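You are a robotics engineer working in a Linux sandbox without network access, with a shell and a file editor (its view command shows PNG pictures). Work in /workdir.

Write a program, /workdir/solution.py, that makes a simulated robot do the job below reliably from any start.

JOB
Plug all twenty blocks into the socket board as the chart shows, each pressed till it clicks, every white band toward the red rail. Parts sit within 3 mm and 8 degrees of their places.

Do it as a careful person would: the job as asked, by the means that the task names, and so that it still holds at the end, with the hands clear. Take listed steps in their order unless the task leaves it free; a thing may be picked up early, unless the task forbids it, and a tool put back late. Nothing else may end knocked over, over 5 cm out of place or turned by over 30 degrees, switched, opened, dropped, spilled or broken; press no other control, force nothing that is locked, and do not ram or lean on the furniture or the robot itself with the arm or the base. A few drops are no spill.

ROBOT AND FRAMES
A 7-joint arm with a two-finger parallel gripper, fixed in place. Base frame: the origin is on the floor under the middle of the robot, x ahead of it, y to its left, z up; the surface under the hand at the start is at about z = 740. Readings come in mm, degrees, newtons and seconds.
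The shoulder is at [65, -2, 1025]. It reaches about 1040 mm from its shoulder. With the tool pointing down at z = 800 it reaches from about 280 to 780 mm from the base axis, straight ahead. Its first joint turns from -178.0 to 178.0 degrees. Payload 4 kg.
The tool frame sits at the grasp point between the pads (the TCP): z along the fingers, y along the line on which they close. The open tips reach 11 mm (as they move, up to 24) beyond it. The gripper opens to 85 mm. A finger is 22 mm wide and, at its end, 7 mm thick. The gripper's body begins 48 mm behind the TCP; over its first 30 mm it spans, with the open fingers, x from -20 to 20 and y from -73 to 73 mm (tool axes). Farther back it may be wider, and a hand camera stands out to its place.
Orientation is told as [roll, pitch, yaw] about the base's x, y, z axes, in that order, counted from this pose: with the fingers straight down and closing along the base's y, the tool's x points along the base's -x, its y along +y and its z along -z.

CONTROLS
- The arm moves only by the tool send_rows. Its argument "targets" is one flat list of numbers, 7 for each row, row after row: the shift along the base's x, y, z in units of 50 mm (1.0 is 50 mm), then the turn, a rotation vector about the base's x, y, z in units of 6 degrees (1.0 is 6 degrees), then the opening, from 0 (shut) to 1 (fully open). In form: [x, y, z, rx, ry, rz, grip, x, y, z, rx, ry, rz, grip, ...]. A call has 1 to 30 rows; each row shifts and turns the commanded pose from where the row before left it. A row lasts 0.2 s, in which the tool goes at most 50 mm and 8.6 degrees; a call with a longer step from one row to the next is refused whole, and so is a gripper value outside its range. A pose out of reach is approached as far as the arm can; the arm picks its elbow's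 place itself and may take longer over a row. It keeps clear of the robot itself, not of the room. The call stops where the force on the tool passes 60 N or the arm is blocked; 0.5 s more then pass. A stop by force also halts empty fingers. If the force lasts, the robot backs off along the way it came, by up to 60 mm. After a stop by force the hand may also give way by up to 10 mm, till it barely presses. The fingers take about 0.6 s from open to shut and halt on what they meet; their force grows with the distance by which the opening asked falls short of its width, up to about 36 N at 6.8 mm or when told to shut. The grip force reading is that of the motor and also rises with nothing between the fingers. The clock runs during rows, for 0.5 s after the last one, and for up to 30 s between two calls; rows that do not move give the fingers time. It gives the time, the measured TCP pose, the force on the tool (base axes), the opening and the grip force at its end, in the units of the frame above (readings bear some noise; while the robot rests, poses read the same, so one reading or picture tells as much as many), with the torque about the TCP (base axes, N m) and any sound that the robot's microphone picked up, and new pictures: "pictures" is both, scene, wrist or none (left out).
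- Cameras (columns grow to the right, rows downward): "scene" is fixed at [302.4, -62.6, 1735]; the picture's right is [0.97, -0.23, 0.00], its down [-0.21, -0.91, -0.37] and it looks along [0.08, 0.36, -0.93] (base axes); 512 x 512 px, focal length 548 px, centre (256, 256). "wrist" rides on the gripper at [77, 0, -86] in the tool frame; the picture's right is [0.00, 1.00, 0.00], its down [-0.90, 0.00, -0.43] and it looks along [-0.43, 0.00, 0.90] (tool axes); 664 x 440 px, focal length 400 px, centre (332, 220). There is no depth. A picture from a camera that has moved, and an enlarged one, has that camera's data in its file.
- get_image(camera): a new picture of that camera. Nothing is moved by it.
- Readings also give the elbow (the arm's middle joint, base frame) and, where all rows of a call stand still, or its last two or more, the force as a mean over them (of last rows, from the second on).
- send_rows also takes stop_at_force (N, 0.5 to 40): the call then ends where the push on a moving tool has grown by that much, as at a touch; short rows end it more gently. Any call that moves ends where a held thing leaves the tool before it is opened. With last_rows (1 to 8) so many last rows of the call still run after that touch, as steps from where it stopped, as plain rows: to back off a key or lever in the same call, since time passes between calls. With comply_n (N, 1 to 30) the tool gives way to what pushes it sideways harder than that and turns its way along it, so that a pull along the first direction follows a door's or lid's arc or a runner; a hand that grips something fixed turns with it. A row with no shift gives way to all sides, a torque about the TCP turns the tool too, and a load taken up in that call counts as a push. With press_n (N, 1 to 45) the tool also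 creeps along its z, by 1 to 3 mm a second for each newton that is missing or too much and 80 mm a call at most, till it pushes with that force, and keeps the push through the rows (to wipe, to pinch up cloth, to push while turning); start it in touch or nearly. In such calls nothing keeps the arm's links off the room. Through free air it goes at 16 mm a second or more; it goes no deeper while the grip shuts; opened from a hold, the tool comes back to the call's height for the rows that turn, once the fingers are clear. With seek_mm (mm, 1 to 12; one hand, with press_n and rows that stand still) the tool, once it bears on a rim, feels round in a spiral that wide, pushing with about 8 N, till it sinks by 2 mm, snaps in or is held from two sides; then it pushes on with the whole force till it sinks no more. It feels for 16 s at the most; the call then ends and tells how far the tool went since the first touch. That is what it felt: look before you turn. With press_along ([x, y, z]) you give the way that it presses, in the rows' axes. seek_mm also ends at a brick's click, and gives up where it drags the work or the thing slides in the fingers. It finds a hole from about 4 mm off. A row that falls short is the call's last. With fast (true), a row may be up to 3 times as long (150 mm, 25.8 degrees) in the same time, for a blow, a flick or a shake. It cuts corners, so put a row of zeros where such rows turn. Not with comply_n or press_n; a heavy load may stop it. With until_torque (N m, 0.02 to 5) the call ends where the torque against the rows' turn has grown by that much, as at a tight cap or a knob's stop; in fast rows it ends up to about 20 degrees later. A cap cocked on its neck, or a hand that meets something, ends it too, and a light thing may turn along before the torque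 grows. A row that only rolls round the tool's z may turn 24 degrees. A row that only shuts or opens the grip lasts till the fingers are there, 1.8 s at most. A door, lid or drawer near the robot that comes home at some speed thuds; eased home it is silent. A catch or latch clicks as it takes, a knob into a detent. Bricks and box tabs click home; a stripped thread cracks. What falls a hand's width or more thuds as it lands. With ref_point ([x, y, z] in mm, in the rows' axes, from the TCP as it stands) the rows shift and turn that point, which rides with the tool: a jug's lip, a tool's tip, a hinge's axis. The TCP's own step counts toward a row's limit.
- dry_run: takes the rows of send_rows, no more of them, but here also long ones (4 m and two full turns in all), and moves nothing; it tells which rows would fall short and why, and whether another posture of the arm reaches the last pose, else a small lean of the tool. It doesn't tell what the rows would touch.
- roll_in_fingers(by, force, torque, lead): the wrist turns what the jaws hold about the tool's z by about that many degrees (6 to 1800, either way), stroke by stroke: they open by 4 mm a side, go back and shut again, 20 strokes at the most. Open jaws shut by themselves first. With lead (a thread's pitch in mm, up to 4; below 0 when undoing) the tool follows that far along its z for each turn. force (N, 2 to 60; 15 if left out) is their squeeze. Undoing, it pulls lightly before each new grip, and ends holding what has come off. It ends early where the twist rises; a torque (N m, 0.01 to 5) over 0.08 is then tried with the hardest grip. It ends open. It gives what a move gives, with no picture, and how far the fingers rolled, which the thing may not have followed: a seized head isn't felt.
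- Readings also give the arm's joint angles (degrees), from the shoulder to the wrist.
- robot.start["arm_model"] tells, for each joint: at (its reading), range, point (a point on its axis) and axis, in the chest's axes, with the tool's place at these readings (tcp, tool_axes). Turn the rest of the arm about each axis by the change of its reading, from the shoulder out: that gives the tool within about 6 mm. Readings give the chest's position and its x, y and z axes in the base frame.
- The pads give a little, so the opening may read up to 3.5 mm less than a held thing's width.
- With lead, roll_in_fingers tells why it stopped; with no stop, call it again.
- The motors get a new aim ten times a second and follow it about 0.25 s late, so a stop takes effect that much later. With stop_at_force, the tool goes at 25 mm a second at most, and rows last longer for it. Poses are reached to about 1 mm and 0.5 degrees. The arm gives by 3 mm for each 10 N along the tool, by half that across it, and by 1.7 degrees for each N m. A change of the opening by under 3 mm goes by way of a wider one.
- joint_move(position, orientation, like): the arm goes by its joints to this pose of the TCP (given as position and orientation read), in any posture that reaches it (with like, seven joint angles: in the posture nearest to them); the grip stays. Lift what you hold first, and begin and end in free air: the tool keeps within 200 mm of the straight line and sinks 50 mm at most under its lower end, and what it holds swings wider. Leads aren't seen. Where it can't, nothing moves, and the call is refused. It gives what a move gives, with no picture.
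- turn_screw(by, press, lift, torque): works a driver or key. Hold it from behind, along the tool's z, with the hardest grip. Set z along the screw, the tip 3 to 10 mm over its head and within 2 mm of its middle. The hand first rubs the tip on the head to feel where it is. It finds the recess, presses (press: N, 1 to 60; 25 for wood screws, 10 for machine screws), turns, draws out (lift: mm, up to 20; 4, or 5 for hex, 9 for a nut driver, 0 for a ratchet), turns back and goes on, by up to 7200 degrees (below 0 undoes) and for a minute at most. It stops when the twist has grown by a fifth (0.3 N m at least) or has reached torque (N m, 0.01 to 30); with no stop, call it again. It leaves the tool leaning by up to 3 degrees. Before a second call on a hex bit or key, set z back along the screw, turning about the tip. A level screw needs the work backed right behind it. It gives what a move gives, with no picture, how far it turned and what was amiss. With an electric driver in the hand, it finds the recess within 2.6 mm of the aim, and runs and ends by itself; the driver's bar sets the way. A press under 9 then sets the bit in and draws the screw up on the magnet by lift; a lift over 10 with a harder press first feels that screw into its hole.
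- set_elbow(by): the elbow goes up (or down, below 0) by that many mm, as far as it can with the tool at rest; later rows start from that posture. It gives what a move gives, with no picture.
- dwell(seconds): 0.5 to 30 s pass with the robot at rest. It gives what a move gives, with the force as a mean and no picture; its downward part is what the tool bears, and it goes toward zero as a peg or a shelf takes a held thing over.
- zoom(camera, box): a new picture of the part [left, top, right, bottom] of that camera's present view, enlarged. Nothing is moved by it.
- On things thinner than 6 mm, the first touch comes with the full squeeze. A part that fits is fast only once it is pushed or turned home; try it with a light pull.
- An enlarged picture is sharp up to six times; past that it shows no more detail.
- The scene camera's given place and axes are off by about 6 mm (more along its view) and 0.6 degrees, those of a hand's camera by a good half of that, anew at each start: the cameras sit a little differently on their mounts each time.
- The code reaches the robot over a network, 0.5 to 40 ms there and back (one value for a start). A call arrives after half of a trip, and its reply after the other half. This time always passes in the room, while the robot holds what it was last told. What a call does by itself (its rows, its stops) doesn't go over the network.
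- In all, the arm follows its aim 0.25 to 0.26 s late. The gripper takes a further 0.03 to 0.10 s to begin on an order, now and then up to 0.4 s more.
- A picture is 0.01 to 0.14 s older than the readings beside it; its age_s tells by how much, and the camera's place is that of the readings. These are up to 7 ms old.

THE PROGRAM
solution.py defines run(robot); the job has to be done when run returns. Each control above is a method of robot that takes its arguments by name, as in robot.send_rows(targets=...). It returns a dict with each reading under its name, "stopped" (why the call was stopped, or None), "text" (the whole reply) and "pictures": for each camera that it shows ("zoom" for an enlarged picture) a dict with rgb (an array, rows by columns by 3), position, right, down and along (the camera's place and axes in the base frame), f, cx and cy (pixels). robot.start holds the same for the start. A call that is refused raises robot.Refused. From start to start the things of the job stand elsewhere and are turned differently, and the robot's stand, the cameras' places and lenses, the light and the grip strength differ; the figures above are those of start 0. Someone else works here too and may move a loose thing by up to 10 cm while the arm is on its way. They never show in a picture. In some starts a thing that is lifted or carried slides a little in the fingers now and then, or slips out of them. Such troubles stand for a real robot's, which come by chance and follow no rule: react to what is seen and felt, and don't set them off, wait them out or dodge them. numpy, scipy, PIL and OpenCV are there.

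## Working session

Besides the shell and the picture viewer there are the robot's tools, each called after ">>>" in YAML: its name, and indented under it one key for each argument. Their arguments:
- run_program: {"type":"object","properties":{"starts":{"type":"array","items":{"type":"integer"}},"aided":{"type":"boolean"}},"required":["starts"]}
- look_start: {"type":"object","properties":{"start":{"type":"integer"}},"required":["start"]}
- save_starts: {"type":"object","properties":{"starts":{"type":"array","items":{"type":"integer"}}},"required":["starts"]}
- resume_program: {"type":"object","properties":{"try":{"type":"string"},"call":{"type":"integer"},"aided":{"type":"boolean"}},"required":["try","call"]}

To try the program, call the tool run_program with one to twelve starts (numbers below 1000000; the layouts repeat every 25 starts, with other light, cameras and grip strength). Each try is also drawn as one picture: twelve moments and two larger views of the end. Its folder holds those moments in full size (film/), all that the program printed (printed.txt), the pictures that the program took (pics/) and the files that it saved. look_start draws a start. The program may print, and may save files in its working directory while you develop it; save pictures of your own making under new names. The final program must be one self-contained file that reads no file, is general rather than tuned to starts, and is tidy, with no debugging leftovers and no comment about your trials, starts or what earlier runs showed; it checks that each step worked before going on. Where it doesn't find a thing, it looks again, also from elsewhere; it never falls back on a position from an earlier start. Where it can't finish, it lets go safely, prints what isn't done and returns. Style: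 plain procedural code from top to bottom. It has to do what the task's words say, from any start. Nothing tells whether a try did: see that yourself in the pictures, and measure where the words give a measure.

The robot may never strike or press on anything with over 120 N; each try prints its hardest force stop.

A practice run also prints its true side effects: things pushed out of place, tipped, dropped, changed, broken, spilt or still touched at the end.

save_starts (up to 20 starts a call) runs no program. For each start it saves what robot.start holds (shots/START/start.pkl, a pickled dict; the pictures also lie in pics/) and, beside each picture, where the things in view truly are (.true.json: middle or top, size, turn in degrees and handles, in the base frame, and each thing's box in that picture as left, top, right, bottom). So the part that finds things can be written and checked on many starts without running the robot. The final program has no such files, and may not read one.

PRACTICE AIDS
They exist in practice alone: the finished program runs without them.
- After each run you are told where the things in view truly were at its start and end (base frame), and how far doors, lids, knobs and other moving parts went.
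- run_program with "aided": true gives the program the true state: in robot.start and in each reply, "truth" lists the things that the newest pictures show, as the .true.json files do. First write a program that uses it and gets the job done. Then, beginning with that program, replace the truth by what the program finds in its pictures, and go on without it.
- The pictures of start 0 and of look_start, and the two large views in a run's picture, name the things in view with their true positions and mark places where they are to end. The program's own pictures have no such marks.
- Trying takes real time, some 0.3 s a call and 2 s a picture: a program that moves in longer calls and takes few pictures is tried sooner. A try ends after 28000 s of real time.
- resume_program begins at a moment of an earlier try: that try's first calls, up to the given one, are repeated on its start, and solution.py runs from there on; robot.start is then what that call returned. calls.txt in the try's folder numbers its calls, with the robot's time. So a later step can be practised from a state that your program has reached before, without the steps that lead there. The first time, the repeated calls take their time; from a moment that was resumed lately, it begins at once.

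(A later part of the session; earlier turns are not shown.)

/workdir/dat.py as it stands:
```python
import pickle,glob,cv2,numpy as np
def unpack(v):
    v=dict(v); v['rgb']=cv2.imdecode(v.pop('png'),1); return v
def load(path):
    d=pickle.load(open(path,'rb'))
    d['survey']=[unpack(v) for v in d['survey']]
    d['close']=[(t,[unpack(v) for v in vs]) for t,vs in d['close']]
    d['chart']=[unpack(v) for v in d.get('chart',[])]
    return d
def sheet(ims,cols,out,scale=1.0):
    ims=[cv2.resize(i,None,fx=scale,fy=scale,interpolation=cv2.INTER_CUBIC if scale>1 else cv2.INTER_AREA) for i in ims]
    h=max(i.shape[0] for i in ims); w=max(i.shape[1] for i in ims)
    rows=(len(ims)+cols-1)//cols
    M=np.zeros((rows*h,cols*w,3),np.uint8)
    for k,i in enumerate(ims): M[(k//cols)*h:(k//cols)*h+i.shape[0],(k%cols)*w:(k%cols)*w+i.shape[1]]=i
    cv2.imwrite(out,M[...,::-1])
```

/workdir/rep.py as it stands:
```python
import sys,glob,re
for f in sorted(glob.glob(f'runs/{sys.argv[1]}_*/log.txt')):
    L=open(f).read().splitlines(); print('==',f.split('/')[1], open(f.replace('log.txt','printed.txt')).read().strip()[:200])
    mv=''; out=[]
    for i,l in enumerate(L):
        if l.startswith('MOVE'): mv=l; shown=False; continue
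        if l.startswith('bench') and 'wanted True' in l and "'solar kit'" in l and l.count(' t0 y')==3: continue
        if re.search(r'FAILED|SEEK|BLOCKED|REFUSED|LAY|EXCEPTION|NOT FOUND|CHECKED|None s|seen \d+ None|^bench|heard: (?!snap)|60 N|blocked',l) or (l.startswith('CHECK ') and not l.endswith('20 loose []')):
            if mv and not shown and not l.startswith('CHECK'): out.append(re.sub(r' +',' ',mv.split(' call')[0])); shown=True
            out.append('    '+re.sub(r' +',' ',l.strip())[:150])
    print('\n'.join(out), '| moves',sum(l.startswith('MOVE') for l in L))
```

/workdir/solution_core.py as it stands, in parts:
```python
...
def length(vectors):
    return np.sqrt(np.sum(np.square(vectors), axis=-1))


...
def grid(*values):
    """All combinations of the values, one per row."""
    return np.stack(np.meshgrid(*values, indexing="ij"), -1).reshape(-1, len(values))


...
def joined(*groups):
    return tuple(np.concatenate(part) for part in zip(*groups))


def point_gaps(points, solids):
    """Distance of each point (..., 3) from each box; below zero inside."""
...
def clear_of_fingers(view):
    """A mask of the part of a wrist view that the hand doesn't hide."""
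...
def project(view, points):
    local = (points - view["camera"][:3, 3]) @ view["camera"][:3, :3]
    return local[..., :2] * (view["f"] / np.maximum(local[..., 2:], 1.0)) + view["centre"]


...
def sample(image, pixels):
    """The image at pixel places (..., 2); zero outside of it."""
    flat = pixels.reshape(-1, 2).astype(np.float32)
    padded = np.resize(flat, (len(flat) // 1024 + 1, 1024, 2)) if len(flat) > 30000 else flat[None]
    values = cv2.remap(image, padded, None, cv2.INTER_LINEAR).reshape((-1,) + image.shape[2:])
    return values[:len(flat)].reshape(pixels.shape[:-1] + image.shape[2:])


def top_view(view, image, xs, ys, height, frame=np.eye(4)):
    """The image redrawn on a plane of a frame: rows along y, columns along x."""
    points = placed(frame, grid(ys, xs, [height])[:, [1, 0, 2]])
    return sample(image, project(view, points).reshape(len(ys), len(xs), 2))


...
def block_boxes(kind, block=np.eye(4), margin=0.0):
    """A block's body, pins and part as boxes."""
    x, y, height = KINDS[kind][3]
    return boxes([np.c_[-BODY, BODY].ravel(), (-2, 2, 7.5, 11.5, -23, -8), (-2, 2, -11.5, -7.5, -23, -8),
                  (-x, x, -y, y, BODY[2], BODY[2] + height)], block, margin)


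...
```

```bash
cd /workdir; python rep.py 018 | cut -c1-170 | head -120
```

```text
== 018_start126 
MOVE 19 diode [131.5 -57.2 24.9] t5 y169 c2.4/3.2 w18/31 tw0 14>15 cell 13
    push SEEK [ 0.3 0.2 19.3 0.3 0.2 0.1] left 1.5 [-1.3 0.7 0.8] heard: snap
    CHECKED 20 call 462 t 850.0 real 688 cpu 78 | moves 20
== 018_start127 
MOVE 13 power resistor [-213.7 71.9 25. ] t0 y-90 c1.4/1.7 w18/31 tw0 0>0 cell 17
    push SEEK [ 0.1 0.2 19. 0. 0.3 0. ] left 0.3 [-0.4 0.1 0.7] heard: snap
MOVE 15 capacitor [-241.8 -7.1 23. ] t0 y-69 c1.5/1.8 w18/31 tw0 0>0 cell 18
    push SEEK [-0.1 0.1 19.2 -0.1 0.3 0.2] left 0.7 [-0.2 2.1 1.8] heard: snap
MOVE 24 buzzer [ 71.4 137.1 23. ] t0 y-72 c2.1/2.6 w18/31 tw0 8>8 cell 15
    push SEEK [ 0.3 0.4 19.2 -0.2 -0.1 -0. ] left -1.3 [-0.5 -0.1 1.2] heard: snap
    CHECKED 20 call 604 t 1079.9 real 821 cpu 89 | moves 24
== 018_start128 
    leg FAILED ['straight'] [ 22. 35. -9. 81. 11. 40. -10.] [ 33. 31. -12. 88. 13. 37. -14.] None
MOVE 11 push button [ 151.7 -154.3 25. ] t0 y-180 c1.4/1.7 w18/31 tw0 0>0 cell 12
    push SEEK [-0.4 -0.5 19.2 0.1 0. 0.1] left 2.3 [-1.1 0.6 1.3] heard: snap
MOVE 14 dimmer [-201.2 -194.1 23. ] t0 y51 c1.6/1.9 w18/31 tw0 0>0 cell 9
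    push SEEK [ 0.7 -0.1 19.1 -0.4 -0.1 0. ] left -0.7 [-0.2 1.9 0.8] heard: snap
MOVE 16 diode [-204. -20.1 25. ] t0 y180 c1.6/2.3 w18/31 tw0 0>0 cell 2
    push SEEK [ 0. 0.3 18.5 0. -0.2 0.1] left -1.2 [ 0. -1. 1.9] heard: snap
MOVE 18 buzzer [-120.9 16.8 23. ] t0 y-170 c5.0/5.5 w18/26 tw0 22>22 cell 15
    push SEEK [ 0. 0.3 18.2 0.3 -0.2 -0.1] left 1.1 [ 0.6 -0.6 0.6] heard: snap
MOVE 20 link [288.2 244.5 23. ] t0 y95 c7.7/8.0 w18/37 tw13 20>15 cell 14
    push SEEK [-0.3 0.6 19. -0.5 -0.4 0.2] left 0.4 [ 0.2 -1.2 1. ]
    CHECKED 20 call 498 t 880.4 real 734 cpu 77 | moves 20
== 018_start129 
MOVE 1 capacitor [-161.3 175.6 9. ] t90 y80 c2.1/13.4 w34/47 tw0 0>0 cell None
    set_down None [178. -79.3 26. ] t90 y0 BLOCKED [-1. 0.7 7.1 -0. 0. 0.1] [0.4 0.4 0.8]
MOVE 16 power resistor [-243.1 191.7 23. ] t0 y-106 c1.5/1.9 w18/31 tw0 7>8 cell 17
    push SEEK [ 0.2 0.5 19.1 -0.2 -0. -0.4] left 2.1 [-1.2 0.6 -0.4] heard: snap
    CHECKED 20 call 588 t 1074.6 real 846 cpu 100 | moves 26
== 018_start130 
MOVE 4 diode [-178.3 -17.7 26. ] t90 y180 c4.7/6.6 w34/47 tw0 37>52 cell 2
    refit diode 1 [63] None s0.78 p0.80 e0.89
    TAKE FAILED
MOVE 22 push button [ -81.1 -180.5 23. ] t0 y-45 c1.3/1.7 w18/31 tw0 7>8 cell 4
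    refit push button 1 [119] None s0.02 p-0.83 e0.00
    TAKE FAILED
    CHECKED 20 call 611 t 1127.9 real 847 cpu 96 | moves 27
== 018_start131 
MOVE 2 diode [-302.9 -23.1 10.5] t103 y133 c2.4/14.1 w34/47 tw0 2>15 cell None
    TAKE FAILED
MOVE 4 diode [-302.8 -23.1 10.6] t102 y134 c3.1/14.5 w34/47 tw0 5>8 cell None
    TAKE FAILED
MOVE 5 diode [-302.9 -23.1 10.8] t102 y134 c3.6/15.7 w34/47 tw0 25>38 cell None
    TAKE FAILED
MOVE 12 diode [-303. -23.2 10.8] t102 y133 c5.2/11.6 w34/47 tw0 49>52 cell None
    TAKE FAILED
MOVE 13 diode [-302.7 -22.5 9. ] t90 y132 c4.8/11.9 w34/47 tw0 30>60 cell None
    TAKE FAILED
MOVE 28 red lamp [283.7 175.2 23. ] t0 y160 c8.9/13.5 w34/53 tw10 18>15 cell 3
    seen 143 None [0.79] (3, 3)
    seen 144 None [0.51] (0.7, 3)
    CHECKED 20 call 608 t 1146.6 real 845 cpu 95 | moves 29
== 018_start132 
MOVE 11 resistor [ 87.7 144.6 23. ] t0 y51 c1.4/1.7 w18/31 tw0 0>0 cell 1
    push SEEK [-0. 0.4 19.1 0. 0.2 -0.3] left 0.8 [0.7 0.4 0.1] heard: snap
MOVE 20 light sensor [306.3 4.1 9. ] t90 y76 c4.5/6.0 w34/47 tw0 60>30 cell 16
    TAKE FAILED
    CHECKED 20 call 669 t 1199.7 real 893 cpu 96 | moves 27
== 018_start137 
    NOT FOUND ['resistor']
    NOT FOUND ['resistor']
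    NOT FOUND ['resistor']
    NOT FOUND ['resistor']
MOVE 9 push button [281.3 3.3 23. ] t0 y-178 c1.1/1.5 w18/31 tw0 0>0 cell 4
    TAKE FAILED
    NOT FOUND ['resistor']
MOVE 11 toggle [ -52.1 -187.9 23. ] t0 y125 c1.1/1.5 w18/31 tw0 0>0 cell 0
    push SEEK [-0.1 -0.8 18.7 -0.1 0.1 0.2] left 0.6 [-0.1 1.3 0.2] heard: snap
MOVE 13 yellow lamp [ 6. -187.8 23. ] t0 y92 c1.2/1.6 w18/31 tw0 0>0 cell 11
    push SEEK [ 0.3 0.3 19.5 -0. 0.1 -0.1] left 0.5 [ 0.7 -0.4 1.6] heard: snap
MOVE 22 light sensor [248.6 103.8 23. ] t0 y-126 c4.2/4.6 w18/31 tw0 0>0 cell 16
    push SEEK [-0.1 0.4 19.2 0.4 -0. 0.2] left 0.0 [-0.8 0.6 -0.4] heard: snap
MOVE 23 toggle [277.8 202.9 21.7] t0 y92 c7.4/8.1 w18/37 tw9 24>23 cell 8
    push SEEK [-0.5 0.2 18.8 -0.1 0.3 0.1] left -0.8 [-0.6 0.3 1.2] heard: snap
    CHECK 19 loose []
    NOT FOUND ['resistor']
    CHECKED 19 call 600 t 1093.4 real 832 cpu 88
    leg FAILED ['straight'] [ 40. 20. -10. 121. 24. 16. -29.] [ 20. 23. -11. 116. 18. 17. -20.] None
    CHECKED 20 call 733 t 1310.1 real 949 cpu 100 | moves 26
== 018_start138 
MOVE 2 power resistor [-268.4 -183.6 9. ] t90 y45 c4.4/6.0 w34/47 tw0 60>30 cell 6
    joints FAILED [ 28. 61. 0. 39. -23. 87. -71.] [ 118. 40. 0. 106. 51. 79. -150.] [ 108. 42. 2. 98. 41. 80. -139.] 44.3
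    leg FAILED ['straight', 'joints', 'straight'] [ 28. 64. 0. 44. -23. 81. -68.] [ 108. 42. 2. 98. 41. 80. -139.] None
    TAKE FAILED
    joints FAILED [ 113. 52. 7. 113. 62. 61. -162.] [ 98. 18. 0. 111. 22. 48. -53.] [ 107. 39. 4. 112. 47. 56. -121.] 116.4
    leg FAILED ['joints'] [ 113. 52. 7. 113. 62. 61. -162.] [ 107. 39. 4. 112. 47. 56. -121.] None
    CHECKED 20 call 557 t 1055.4 real 776 cpu 78 | moves 24
== 018_start145 
    NOT FOUND ['resistor']
    NOT FOUND ['resistor']
MOVE 9 red lamp [ 104.5 -150.5 23. ] t0 y-70 c1.2/1.5 w18/31 tw0 0>0 cell 3
    push SEEK [ 0. 0.2 19. 0.1 0.2 -0.2] left -1.2 [ 0.3 -0.7 1.5] heard: snap
    CHECK 19 loose []
MOVE 19 capacitor [-113.9 107.8 23. ] t0 y171 c2.5/2.7 w18/31 tw0 0>0 cell 18
    NOT FOUND ['resistor']
    CHECKED 19 call 431 t 791.2 real 679 cpu 76
    CHECKED 20 call 548 t 981.0 real 800 cpu 93 | moves 22
== 018_start146 
    joints FAILED [21. 45. -5. 54. 5. 57. -4.] [124. 23. 0. 117. 28. 37. -58.] [ 85. 32. -2. 93. 20. 45. -38.] 298.3
    leg FAILED ['joints'] [21. 45. -5. 54. 5. 57. -4.] [ 85. 32. -2. 93. 20. 45. -38.] None
    joints FAILED [ 91. 32. -46. 116. 54. 51. -82.] [ 103. 20. 0. 140. 108. 5. -121.] [ 91. 32. -41. 118. 62. 46. -88.] 97.8
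    leg FAILED ['joints'] [ 91. 32. -46. 116. 54. 51. -82.] [ 91. 32. -41. 118. 62. 46. -88.] None
MOVE 3 power resistor [-291.3 -208.4 9. ] t90 y-154 c4.4/6.0 w34/47 tw0 60>30 cell 6
    TAKE FAILED
    joints FAILED [ 123. 66. 2. 67. 32. 98. -151.] [127. 19. 0. 110. 22. 49. -53.] [ 124. 48. 1. 83. 28. 80. -114.] 107.7
    leg FAILED ['joints'] [ 123. 66. 2. 67. 32. 98. -151.] [ 124. 48. 1. 83. 28. 80. -114.] None
MOVE 4 power resistor [-291.2 -208.7 9. ] t90 y25 c4.5/6.5 w34/47 tw0 38>52 cell 6
    TAKE FAILED
    joints FAILED [115. 50. -3. 83. 28. 77. 30.] [127. 19. 0. 110. 22. 49. -53.] [117. 46. -1. 86. 26. 73. 20.] 136.5
    leg FAILED ['joints'] [115. 50. -3. 83. 28. 77. 30.] [117. 46. -1. 86. 26. 73. 20.] None
MOVE 9 resistor [-178.1 -18.6 26. ] t90 y-0 c5.1/6.1 w34/47 tw0 60>30 cell 10
    push SEEK [-0.3 -0.4 18.6 0.1 0.1 0.3] left 0.9 [ 0.5 -0.6 -0.1] heard: snap
MOVE 14 dimmer [ 45.6 -169.7 23. ] t0 y-61 c1.3/1.7 w18/31 tw0 8>8 cell 9
    TAKE FAILED
MOVE 23 power resistor [-291.1 -208.5 9. ] t90 y25 c5.6/12.1 w34/47 tw0 38>52 cell None
    TAKE FAILED
    joints FAILED [ 117. 50. 1. 83. 25. 77. -148.] [127. 19. 0. 110. 22. 49. -53.] [ 118. 46. 2. 86. 24. 73. -136.] 134.7
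    leg FAILED ['joints'] [ 117. 50. 1. 83. 25. 77. -148.] [ 118. 46. 2. 86. 24. 73. -136.] None
```

```bash
cd /workdir; for s in 131 146 138 132 137; do echo == $s; awk '/^MOVE/{buf=$0; next} {buf=buf"\n"$0} /TAKE FAILED/{print buf}' runs/018_start$s/log.txt | grep -v "joints\|leg F\|open" | sed 's/  */ /g; s/ call.*//' | cut -c1-170; done
```

```text
== 131
MOVE 2 diode [-302.9 -23.1 10.5] t103 y133 c2.4/14.1 w34/47 tw0 2>15 cell None
 refit diode 1 [54] [ 0.3 0.3 -0.1 0.1 0.1 -0.1] s0.80 p0.57 e0.70
 ! 129 [] stopped in row 8: the force on the tool changed by as much as was aske [-0.6 -0.1 1.7] 46.8
 feel 41.6 -> [ 0.1 1.5 13.4 0.1 -0.1 0. ] [-0.6 -0.1 1.7] False
 TAKE FAILED
MOVE 4 diode [-302.8 -23.1 10.6] t102 y134 c3.1/14.5 w34/47 tw0 5>8 cell None
 refit diode 1 [62] [-0. 0. 0.1 -0.5 -0.2 -0.8] s0.81 p0.52 e0.81
 ! 164 [] stopped in row 8: the force on the tool changed by as much as was aske [-0.1 -0.8 1.6] 47.0
 feel 39.6 -> [-0.2 -0.6 13.1 0.4 -0.1 0.1] [-0.1 -0.8 1.6] False
 TAKE FAILED
MOVE 5 diode [-302.9 -23.1 10.8] t102 y134 c3.6/15.7 w34/47 tw0 25>38 cell None
 refit diode 1 [67] [ 0.2 0.2 -0.1 0.3 1. 0.2] s0.79 p0.40 e0.67
 ! 179 [] stopped in row 8: the force on the tool changed by as much as was aske [-0.1 -0.5 1.5] 46.8
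 feel 43.7 -> [-0. -0.1 14.5 -0.3 -0.1 -0.1] [-0.1 -0.5 1.5] False
 TAKE FAILED
MOVE 12 diode [-303. -23.2 10.8] t102 y133 c5.2/11.6 w34/47 tw0 49>52 cell None
 refit diode 1 [90] [ 0.4 0.1 0.1 -0.1 0. -0.2] s0.91 p0.73 e1.10
 feel 46.9 -> [ 0.4 0.1 0.2 -0.1 0.1 0.1] [0.4 0.6 1.4] True
 ! 289 [] stopped in row 3: the force on the tool changed by as much as was aske [ 0.7 -0.4 0.4] 46.9
 feel 18.2 -> [-0.1 1. 17.1 -0.1 0.1 0.1] [ 0.7 -0.4 0.4] False
 TAKE FAILED
MOVE 13 diode [-302.7 -22.5 9. ] t90 y132 c4.8/11.9 w34/47 tw0 30>60 cell None
 refit diode 1 [95] [-0.5 0.4 0. 0. 0. -0.3] s0.85 p0.44 e0.79
 ! 305 [] stopped in row 9: the force on the tool changed by as much as was aske [-0.8 0.1 0.3] 46.8
 feel 44.0 -> [ 0.5 -0.7 5.2 0.1 -0.1 0.1] [-0.8 0.1 0.3] False
 TAKE FAILED
== 146
MOVE 3 power resistor [-291.3 -208.4 9. ] t90 y-154 c4.4/6.0 w34/47 tw0 60>30 cell 6
 refit power resistor 1 [69] [ 0.1 -0.5 -0. -0. 0. -0.2] s0.87 p1.19 e0.67
 ! 184 [] stopped in row 10: the force on the tool changed by as much as was ask [-0.7 -0.6 1.3] 47.0
 feel 46.6 -> [ 0.7 0.6 7.7 0.1 -0.2 0.1] [-0.7 -0.6 1.3] False
 TAKE FAILED
MOVE 4 power resistor [-291.2 -208.7 9. ] t90 y25 c4.5/6.5 w34/47 tw0 38>52 cell 6
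 refit power resistor 1 [74] [-0.3 -0.2 -0. -0. 0. 0.4] s0.93 p0.16 e0.62
 ! 202 [] stopped in row 10: the force on the tool changed by as much as was ask [ 0.2 -0.6 2. ] 46.5
 feel 46.0 -> [ 0.4 0.4 3.6 0. -0.1 0. ] [ 0.2 -0.6 2. ] False
 TAKE FAILED
MOVE 14 dimmer [ 45.6 -169.7 23. ] t0 y-61 c1.3/1.7 w18/31 tw0 8>8 cell 9
 refit dimmer 1 [107] [-0.2 0.2 0. 0. -0. 0. ] s0.94 p0.82 e0.92
 feel 30.1 -> [-0.4 -0.4 -0.1 -0.2 -0.1 0.2] [-0.5 0.1 0.1] True
 feel 17.9 -> [ 0.4 0.1 0.2 -0.2 -0.1 0.2] [ 0.4 -1. 0.2] True
 ! 393 [] stopped in row 8: the held thing left the tool; the commanded pose is [ 0.8 1.1 -0.2] 0.3
 TAKE FAILED
MOVE 23 power resistor [-291.1 -208.5 9. ] t90 y25 c5.6/12.1 w34/47 tw0 38>52 cell None
 refit power resistor 1 [136] [-0.3 -0.9 -0. 0. -0. -0. ] s0.87 p1.03 e0.92
 feel 44.8 -> [ 0.4 -0.9 2.5 0.1 0.5 0.2] [0.5 0.2 2.4] True
 ! 547 [] stopped in row 2: the force on the tool changed by as much as was aske [-0.4 -0.8 2. ] 46.7
 feel 2.4 -> [ 0. -0.5 2.3 0. -0.1 0. ] [-0.4 -0.8 2. ] False
 TAKE FAILED
MOVE 25 power resistor [-178.5 -18. 26. ] t90 y-0 c4.7/9.9 w34/47 tw0 52>38 cell 6
 refit power resistor 1 [144] [ 0.9 -0.4 0. -0. -0. 0.1] s0.91 p0.78 e0.78
 feel 37.7 -> [-0.3 -0.4 -0.2 -0.1 0.2 0.2] [ 0.9 0.5 -0.6] True
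 ! 581 [] stopped in row 4: the force on the tool changed by as much as was aske [ 0.3 -0.3 1.2] 46.7
 feel 17.8 -> [-0.2 -0.7 13.2 -0.2 -0.2 0.3] [ 0.3 -0.3 1.2] False
 TAKE FAILED
== 138
MOVE 2 power resistor [-268.4 -183.6 9. ] t90 y45 c4.4/6.0 w34/47 tw0 60>30 cell 6
 refit power resistor 1 [54] [ 0.1 -0. -0. -0. -0. 0.5] s0.90 p1.26 e0.57
 feel 45.9 -> [-0.6 0.7 0.4 0.2 0. -0.1] [-0.1 0.8 -1.1] True
 feel 0.6 -> [-0.2 0.4 0.1 0.1 0. -0.1] [-0.1 1.6 -0.6] True
 ! 133 [] stopped in row 3: the force on the tool changed by as much as was aske [-0.6 -0.3 1.1] 47.5
 feel 18.2 -> [-0. 0.4 16.2 0.2 0.2 -0.1] [-0.6 -0.3 1.1] False
 TAKE FAILED
== 132
MOVE 20 light sensor [306.3 4.1 9. ] t90 y76 c4.5/6.0 w34/47 tw0 60>30 cell 16
 refit light sensor 1 [125] [-0.1 -0.1 0. 0. -0. -0.1] s0.84 p0.71 e0.83
 feel 48.3 -> [ 1.3 0.8 -1.6 -0.2 0.2 0.3] [-0.8 0.4 0.5] True
 feel 2.0 -> [-1.3 -0.7 0.5 0.2 -0.2 -0.3] [-0.6 -0.3 0.4] True
 feel 0.8 -> [ 0.4 0.4 0.2 0.1 -0.1 -0.2] [1.1 0.2 0.4] True
 ! 519 [] stopped in row 7: the force on the tool changed by as much as was aske [ 0.9 -0.9 1.1] 47.5
 feel 18.3 -> [ 0.3 -0.8 5.8 0.1 -0.2 0. ] [ 0.9 -0.9 1.1] False
 TAKE FAILED
== 137
MOVE 9 push button [281.3 3.3 23. ] t0 y-178 c1.1/1.5 w18/31 tw0 0>0 cell 4
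 refit push button 1 [79] [-0.1 -0.1 -0. -0. -0. 0.1] s0.81 p0.76 e0.70
 feel 29.5 -> [-0.1 0.2 1.7 -0. 0.2 -0.1] [0.2 0.2 0. ] True
 feel 1.5 -> [-0.1 0.2 0.7 -0. 0.2 -0.1] [-0.3 -0.4 0.5] True
 feel 18.9 -> [ 0.4 -0.6 -3.6 0.1 -0.6 -0.1] [-0.4 0. 0.1] True
 TAKE FAILED
```

View /workdir/runs/018_start146/film.png

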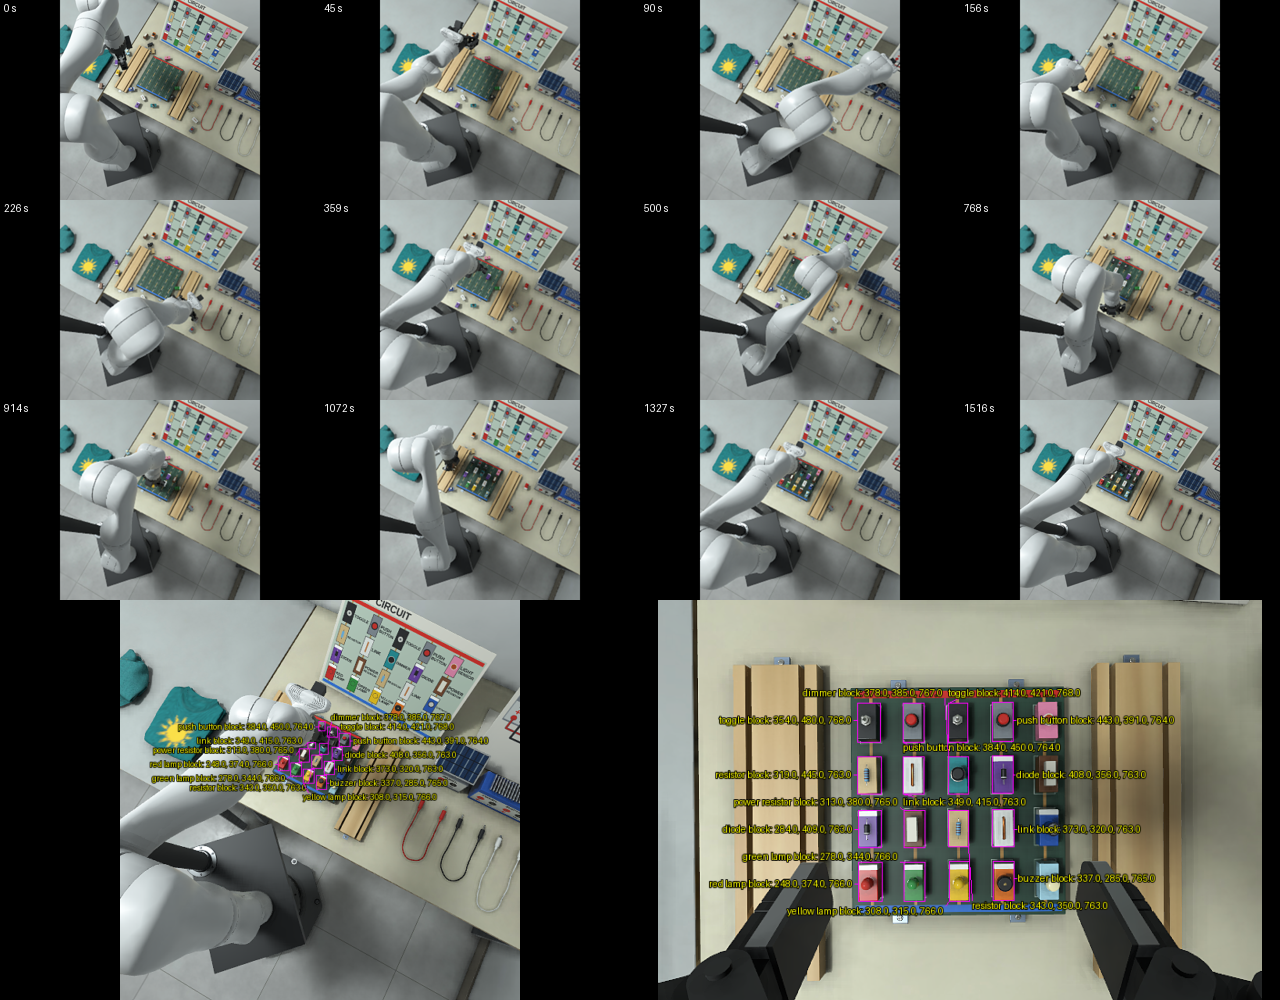

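```bash
cd /workdir; cat > c1.py <<'EOF'
from solution_core import *
from dat import *
import sys,time
def odd_colours(job, view):
    red, green, blue = np.moveaxis(np.log(view["rgb"] * job["gain"] + 12, dtype=np.float32), 2, 0)
    hue = np.hypot(red - green, (red + green) / 2 - blue - 0.05)
    return ((hue > 0.25) | (np.max([red, green, blue], 0) < 4.15)).astype(np.float32)
def heights(job, views, blocks):
    xs, ys, zs = np.arange(-460, 521, 6.0), np.arange(-234, 331, 6.0), np.arange(3, 64, 6.0)
    places = grid(xs, ys, zs)
    odd, seen = np.zeros(len(places)), np.zeros(len(places))
    for view in views:
        pixels = project(view, places)
        clear = sample(view["clear"], pixels) > 250
        seen += clear
        odd += clear * sample(odd_colours(job, view), pixels)
    solid = (seen >= 2) & (odd > 0.9 * seen)
    known = joined(*job["fixed"].values(), *[block_boxes(k, p) for k, p in blocks])
    solid[solid] = point_gaps(places[solid], known).min(1) > 6
    H = np.cumprod(solid.reshape(len(xs), len(ys), len(zs)), 2).sum(2) * 6.0
    return xs, ys, H, seen.reshape(len(xs), len(ys), len(zs))[:, :, 3]
ims=[]
for r in sys.argv[1:]:
    job=pickle.load(open(f'runs/{r}/job.pkl','rb')); d=load(f'runs/{r}/find01.pkl'); V=d['survey']
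    for v in V: v['clear']=clear_of_fingers(v)
    t=time.time(); xs,ys,H,seen=heights(job,V,d['found']); print(r,time.time()-t,(H>0).sum())
    X,Y=np.arange(xs[0]-3,xs[-1]+3,1.5),np.arange(ys[0]-3,ys[-1]+3,1.5)
    acc=0;w=0
    for v in V:
        m=top_view(v,v['clear'],X,Y,10)>250; dist=length(grid(Y,X)-v['camera'][[1,0],3]).reshape(len(Y),len(X)); ww=m*np.exp(-dist/15)
        acc=acc+top_view(v,v['rgb'],X,Y,10)*ww[...,None]; w=w+ww
    top=(acc/np.maximum(w,1e-30)[...,None]).astype(np.uint8)[::-1]
    h=cv2.applyColorMap(np.clip(H.T[::-1]*4,0,255).astype(np.uint8),cv2.COLORMAP_TURBO)[...,::-1]; h=cv2.resize(h,top.shape[1::-1],interpolation=cv2.INTER_NEAREST)
    z=cv2.resize(H.T[::-1],top.shape[1::-1],interpolation=cv2.INTER_NEAREST)
    ims+=[top,np.where(z[...,None]>0,h,top//2)]
sheet(ims,2,'v/m.png')
EOF
cat src/p[0-9]*.py > solution_core.py; python c1.py 018_start131 018_start146 018_start132
```

```text
018_start131 1.2547495365142822 781
018_start146 1.2872731685638428 852
018_start132 1.2708909511566162 764
```

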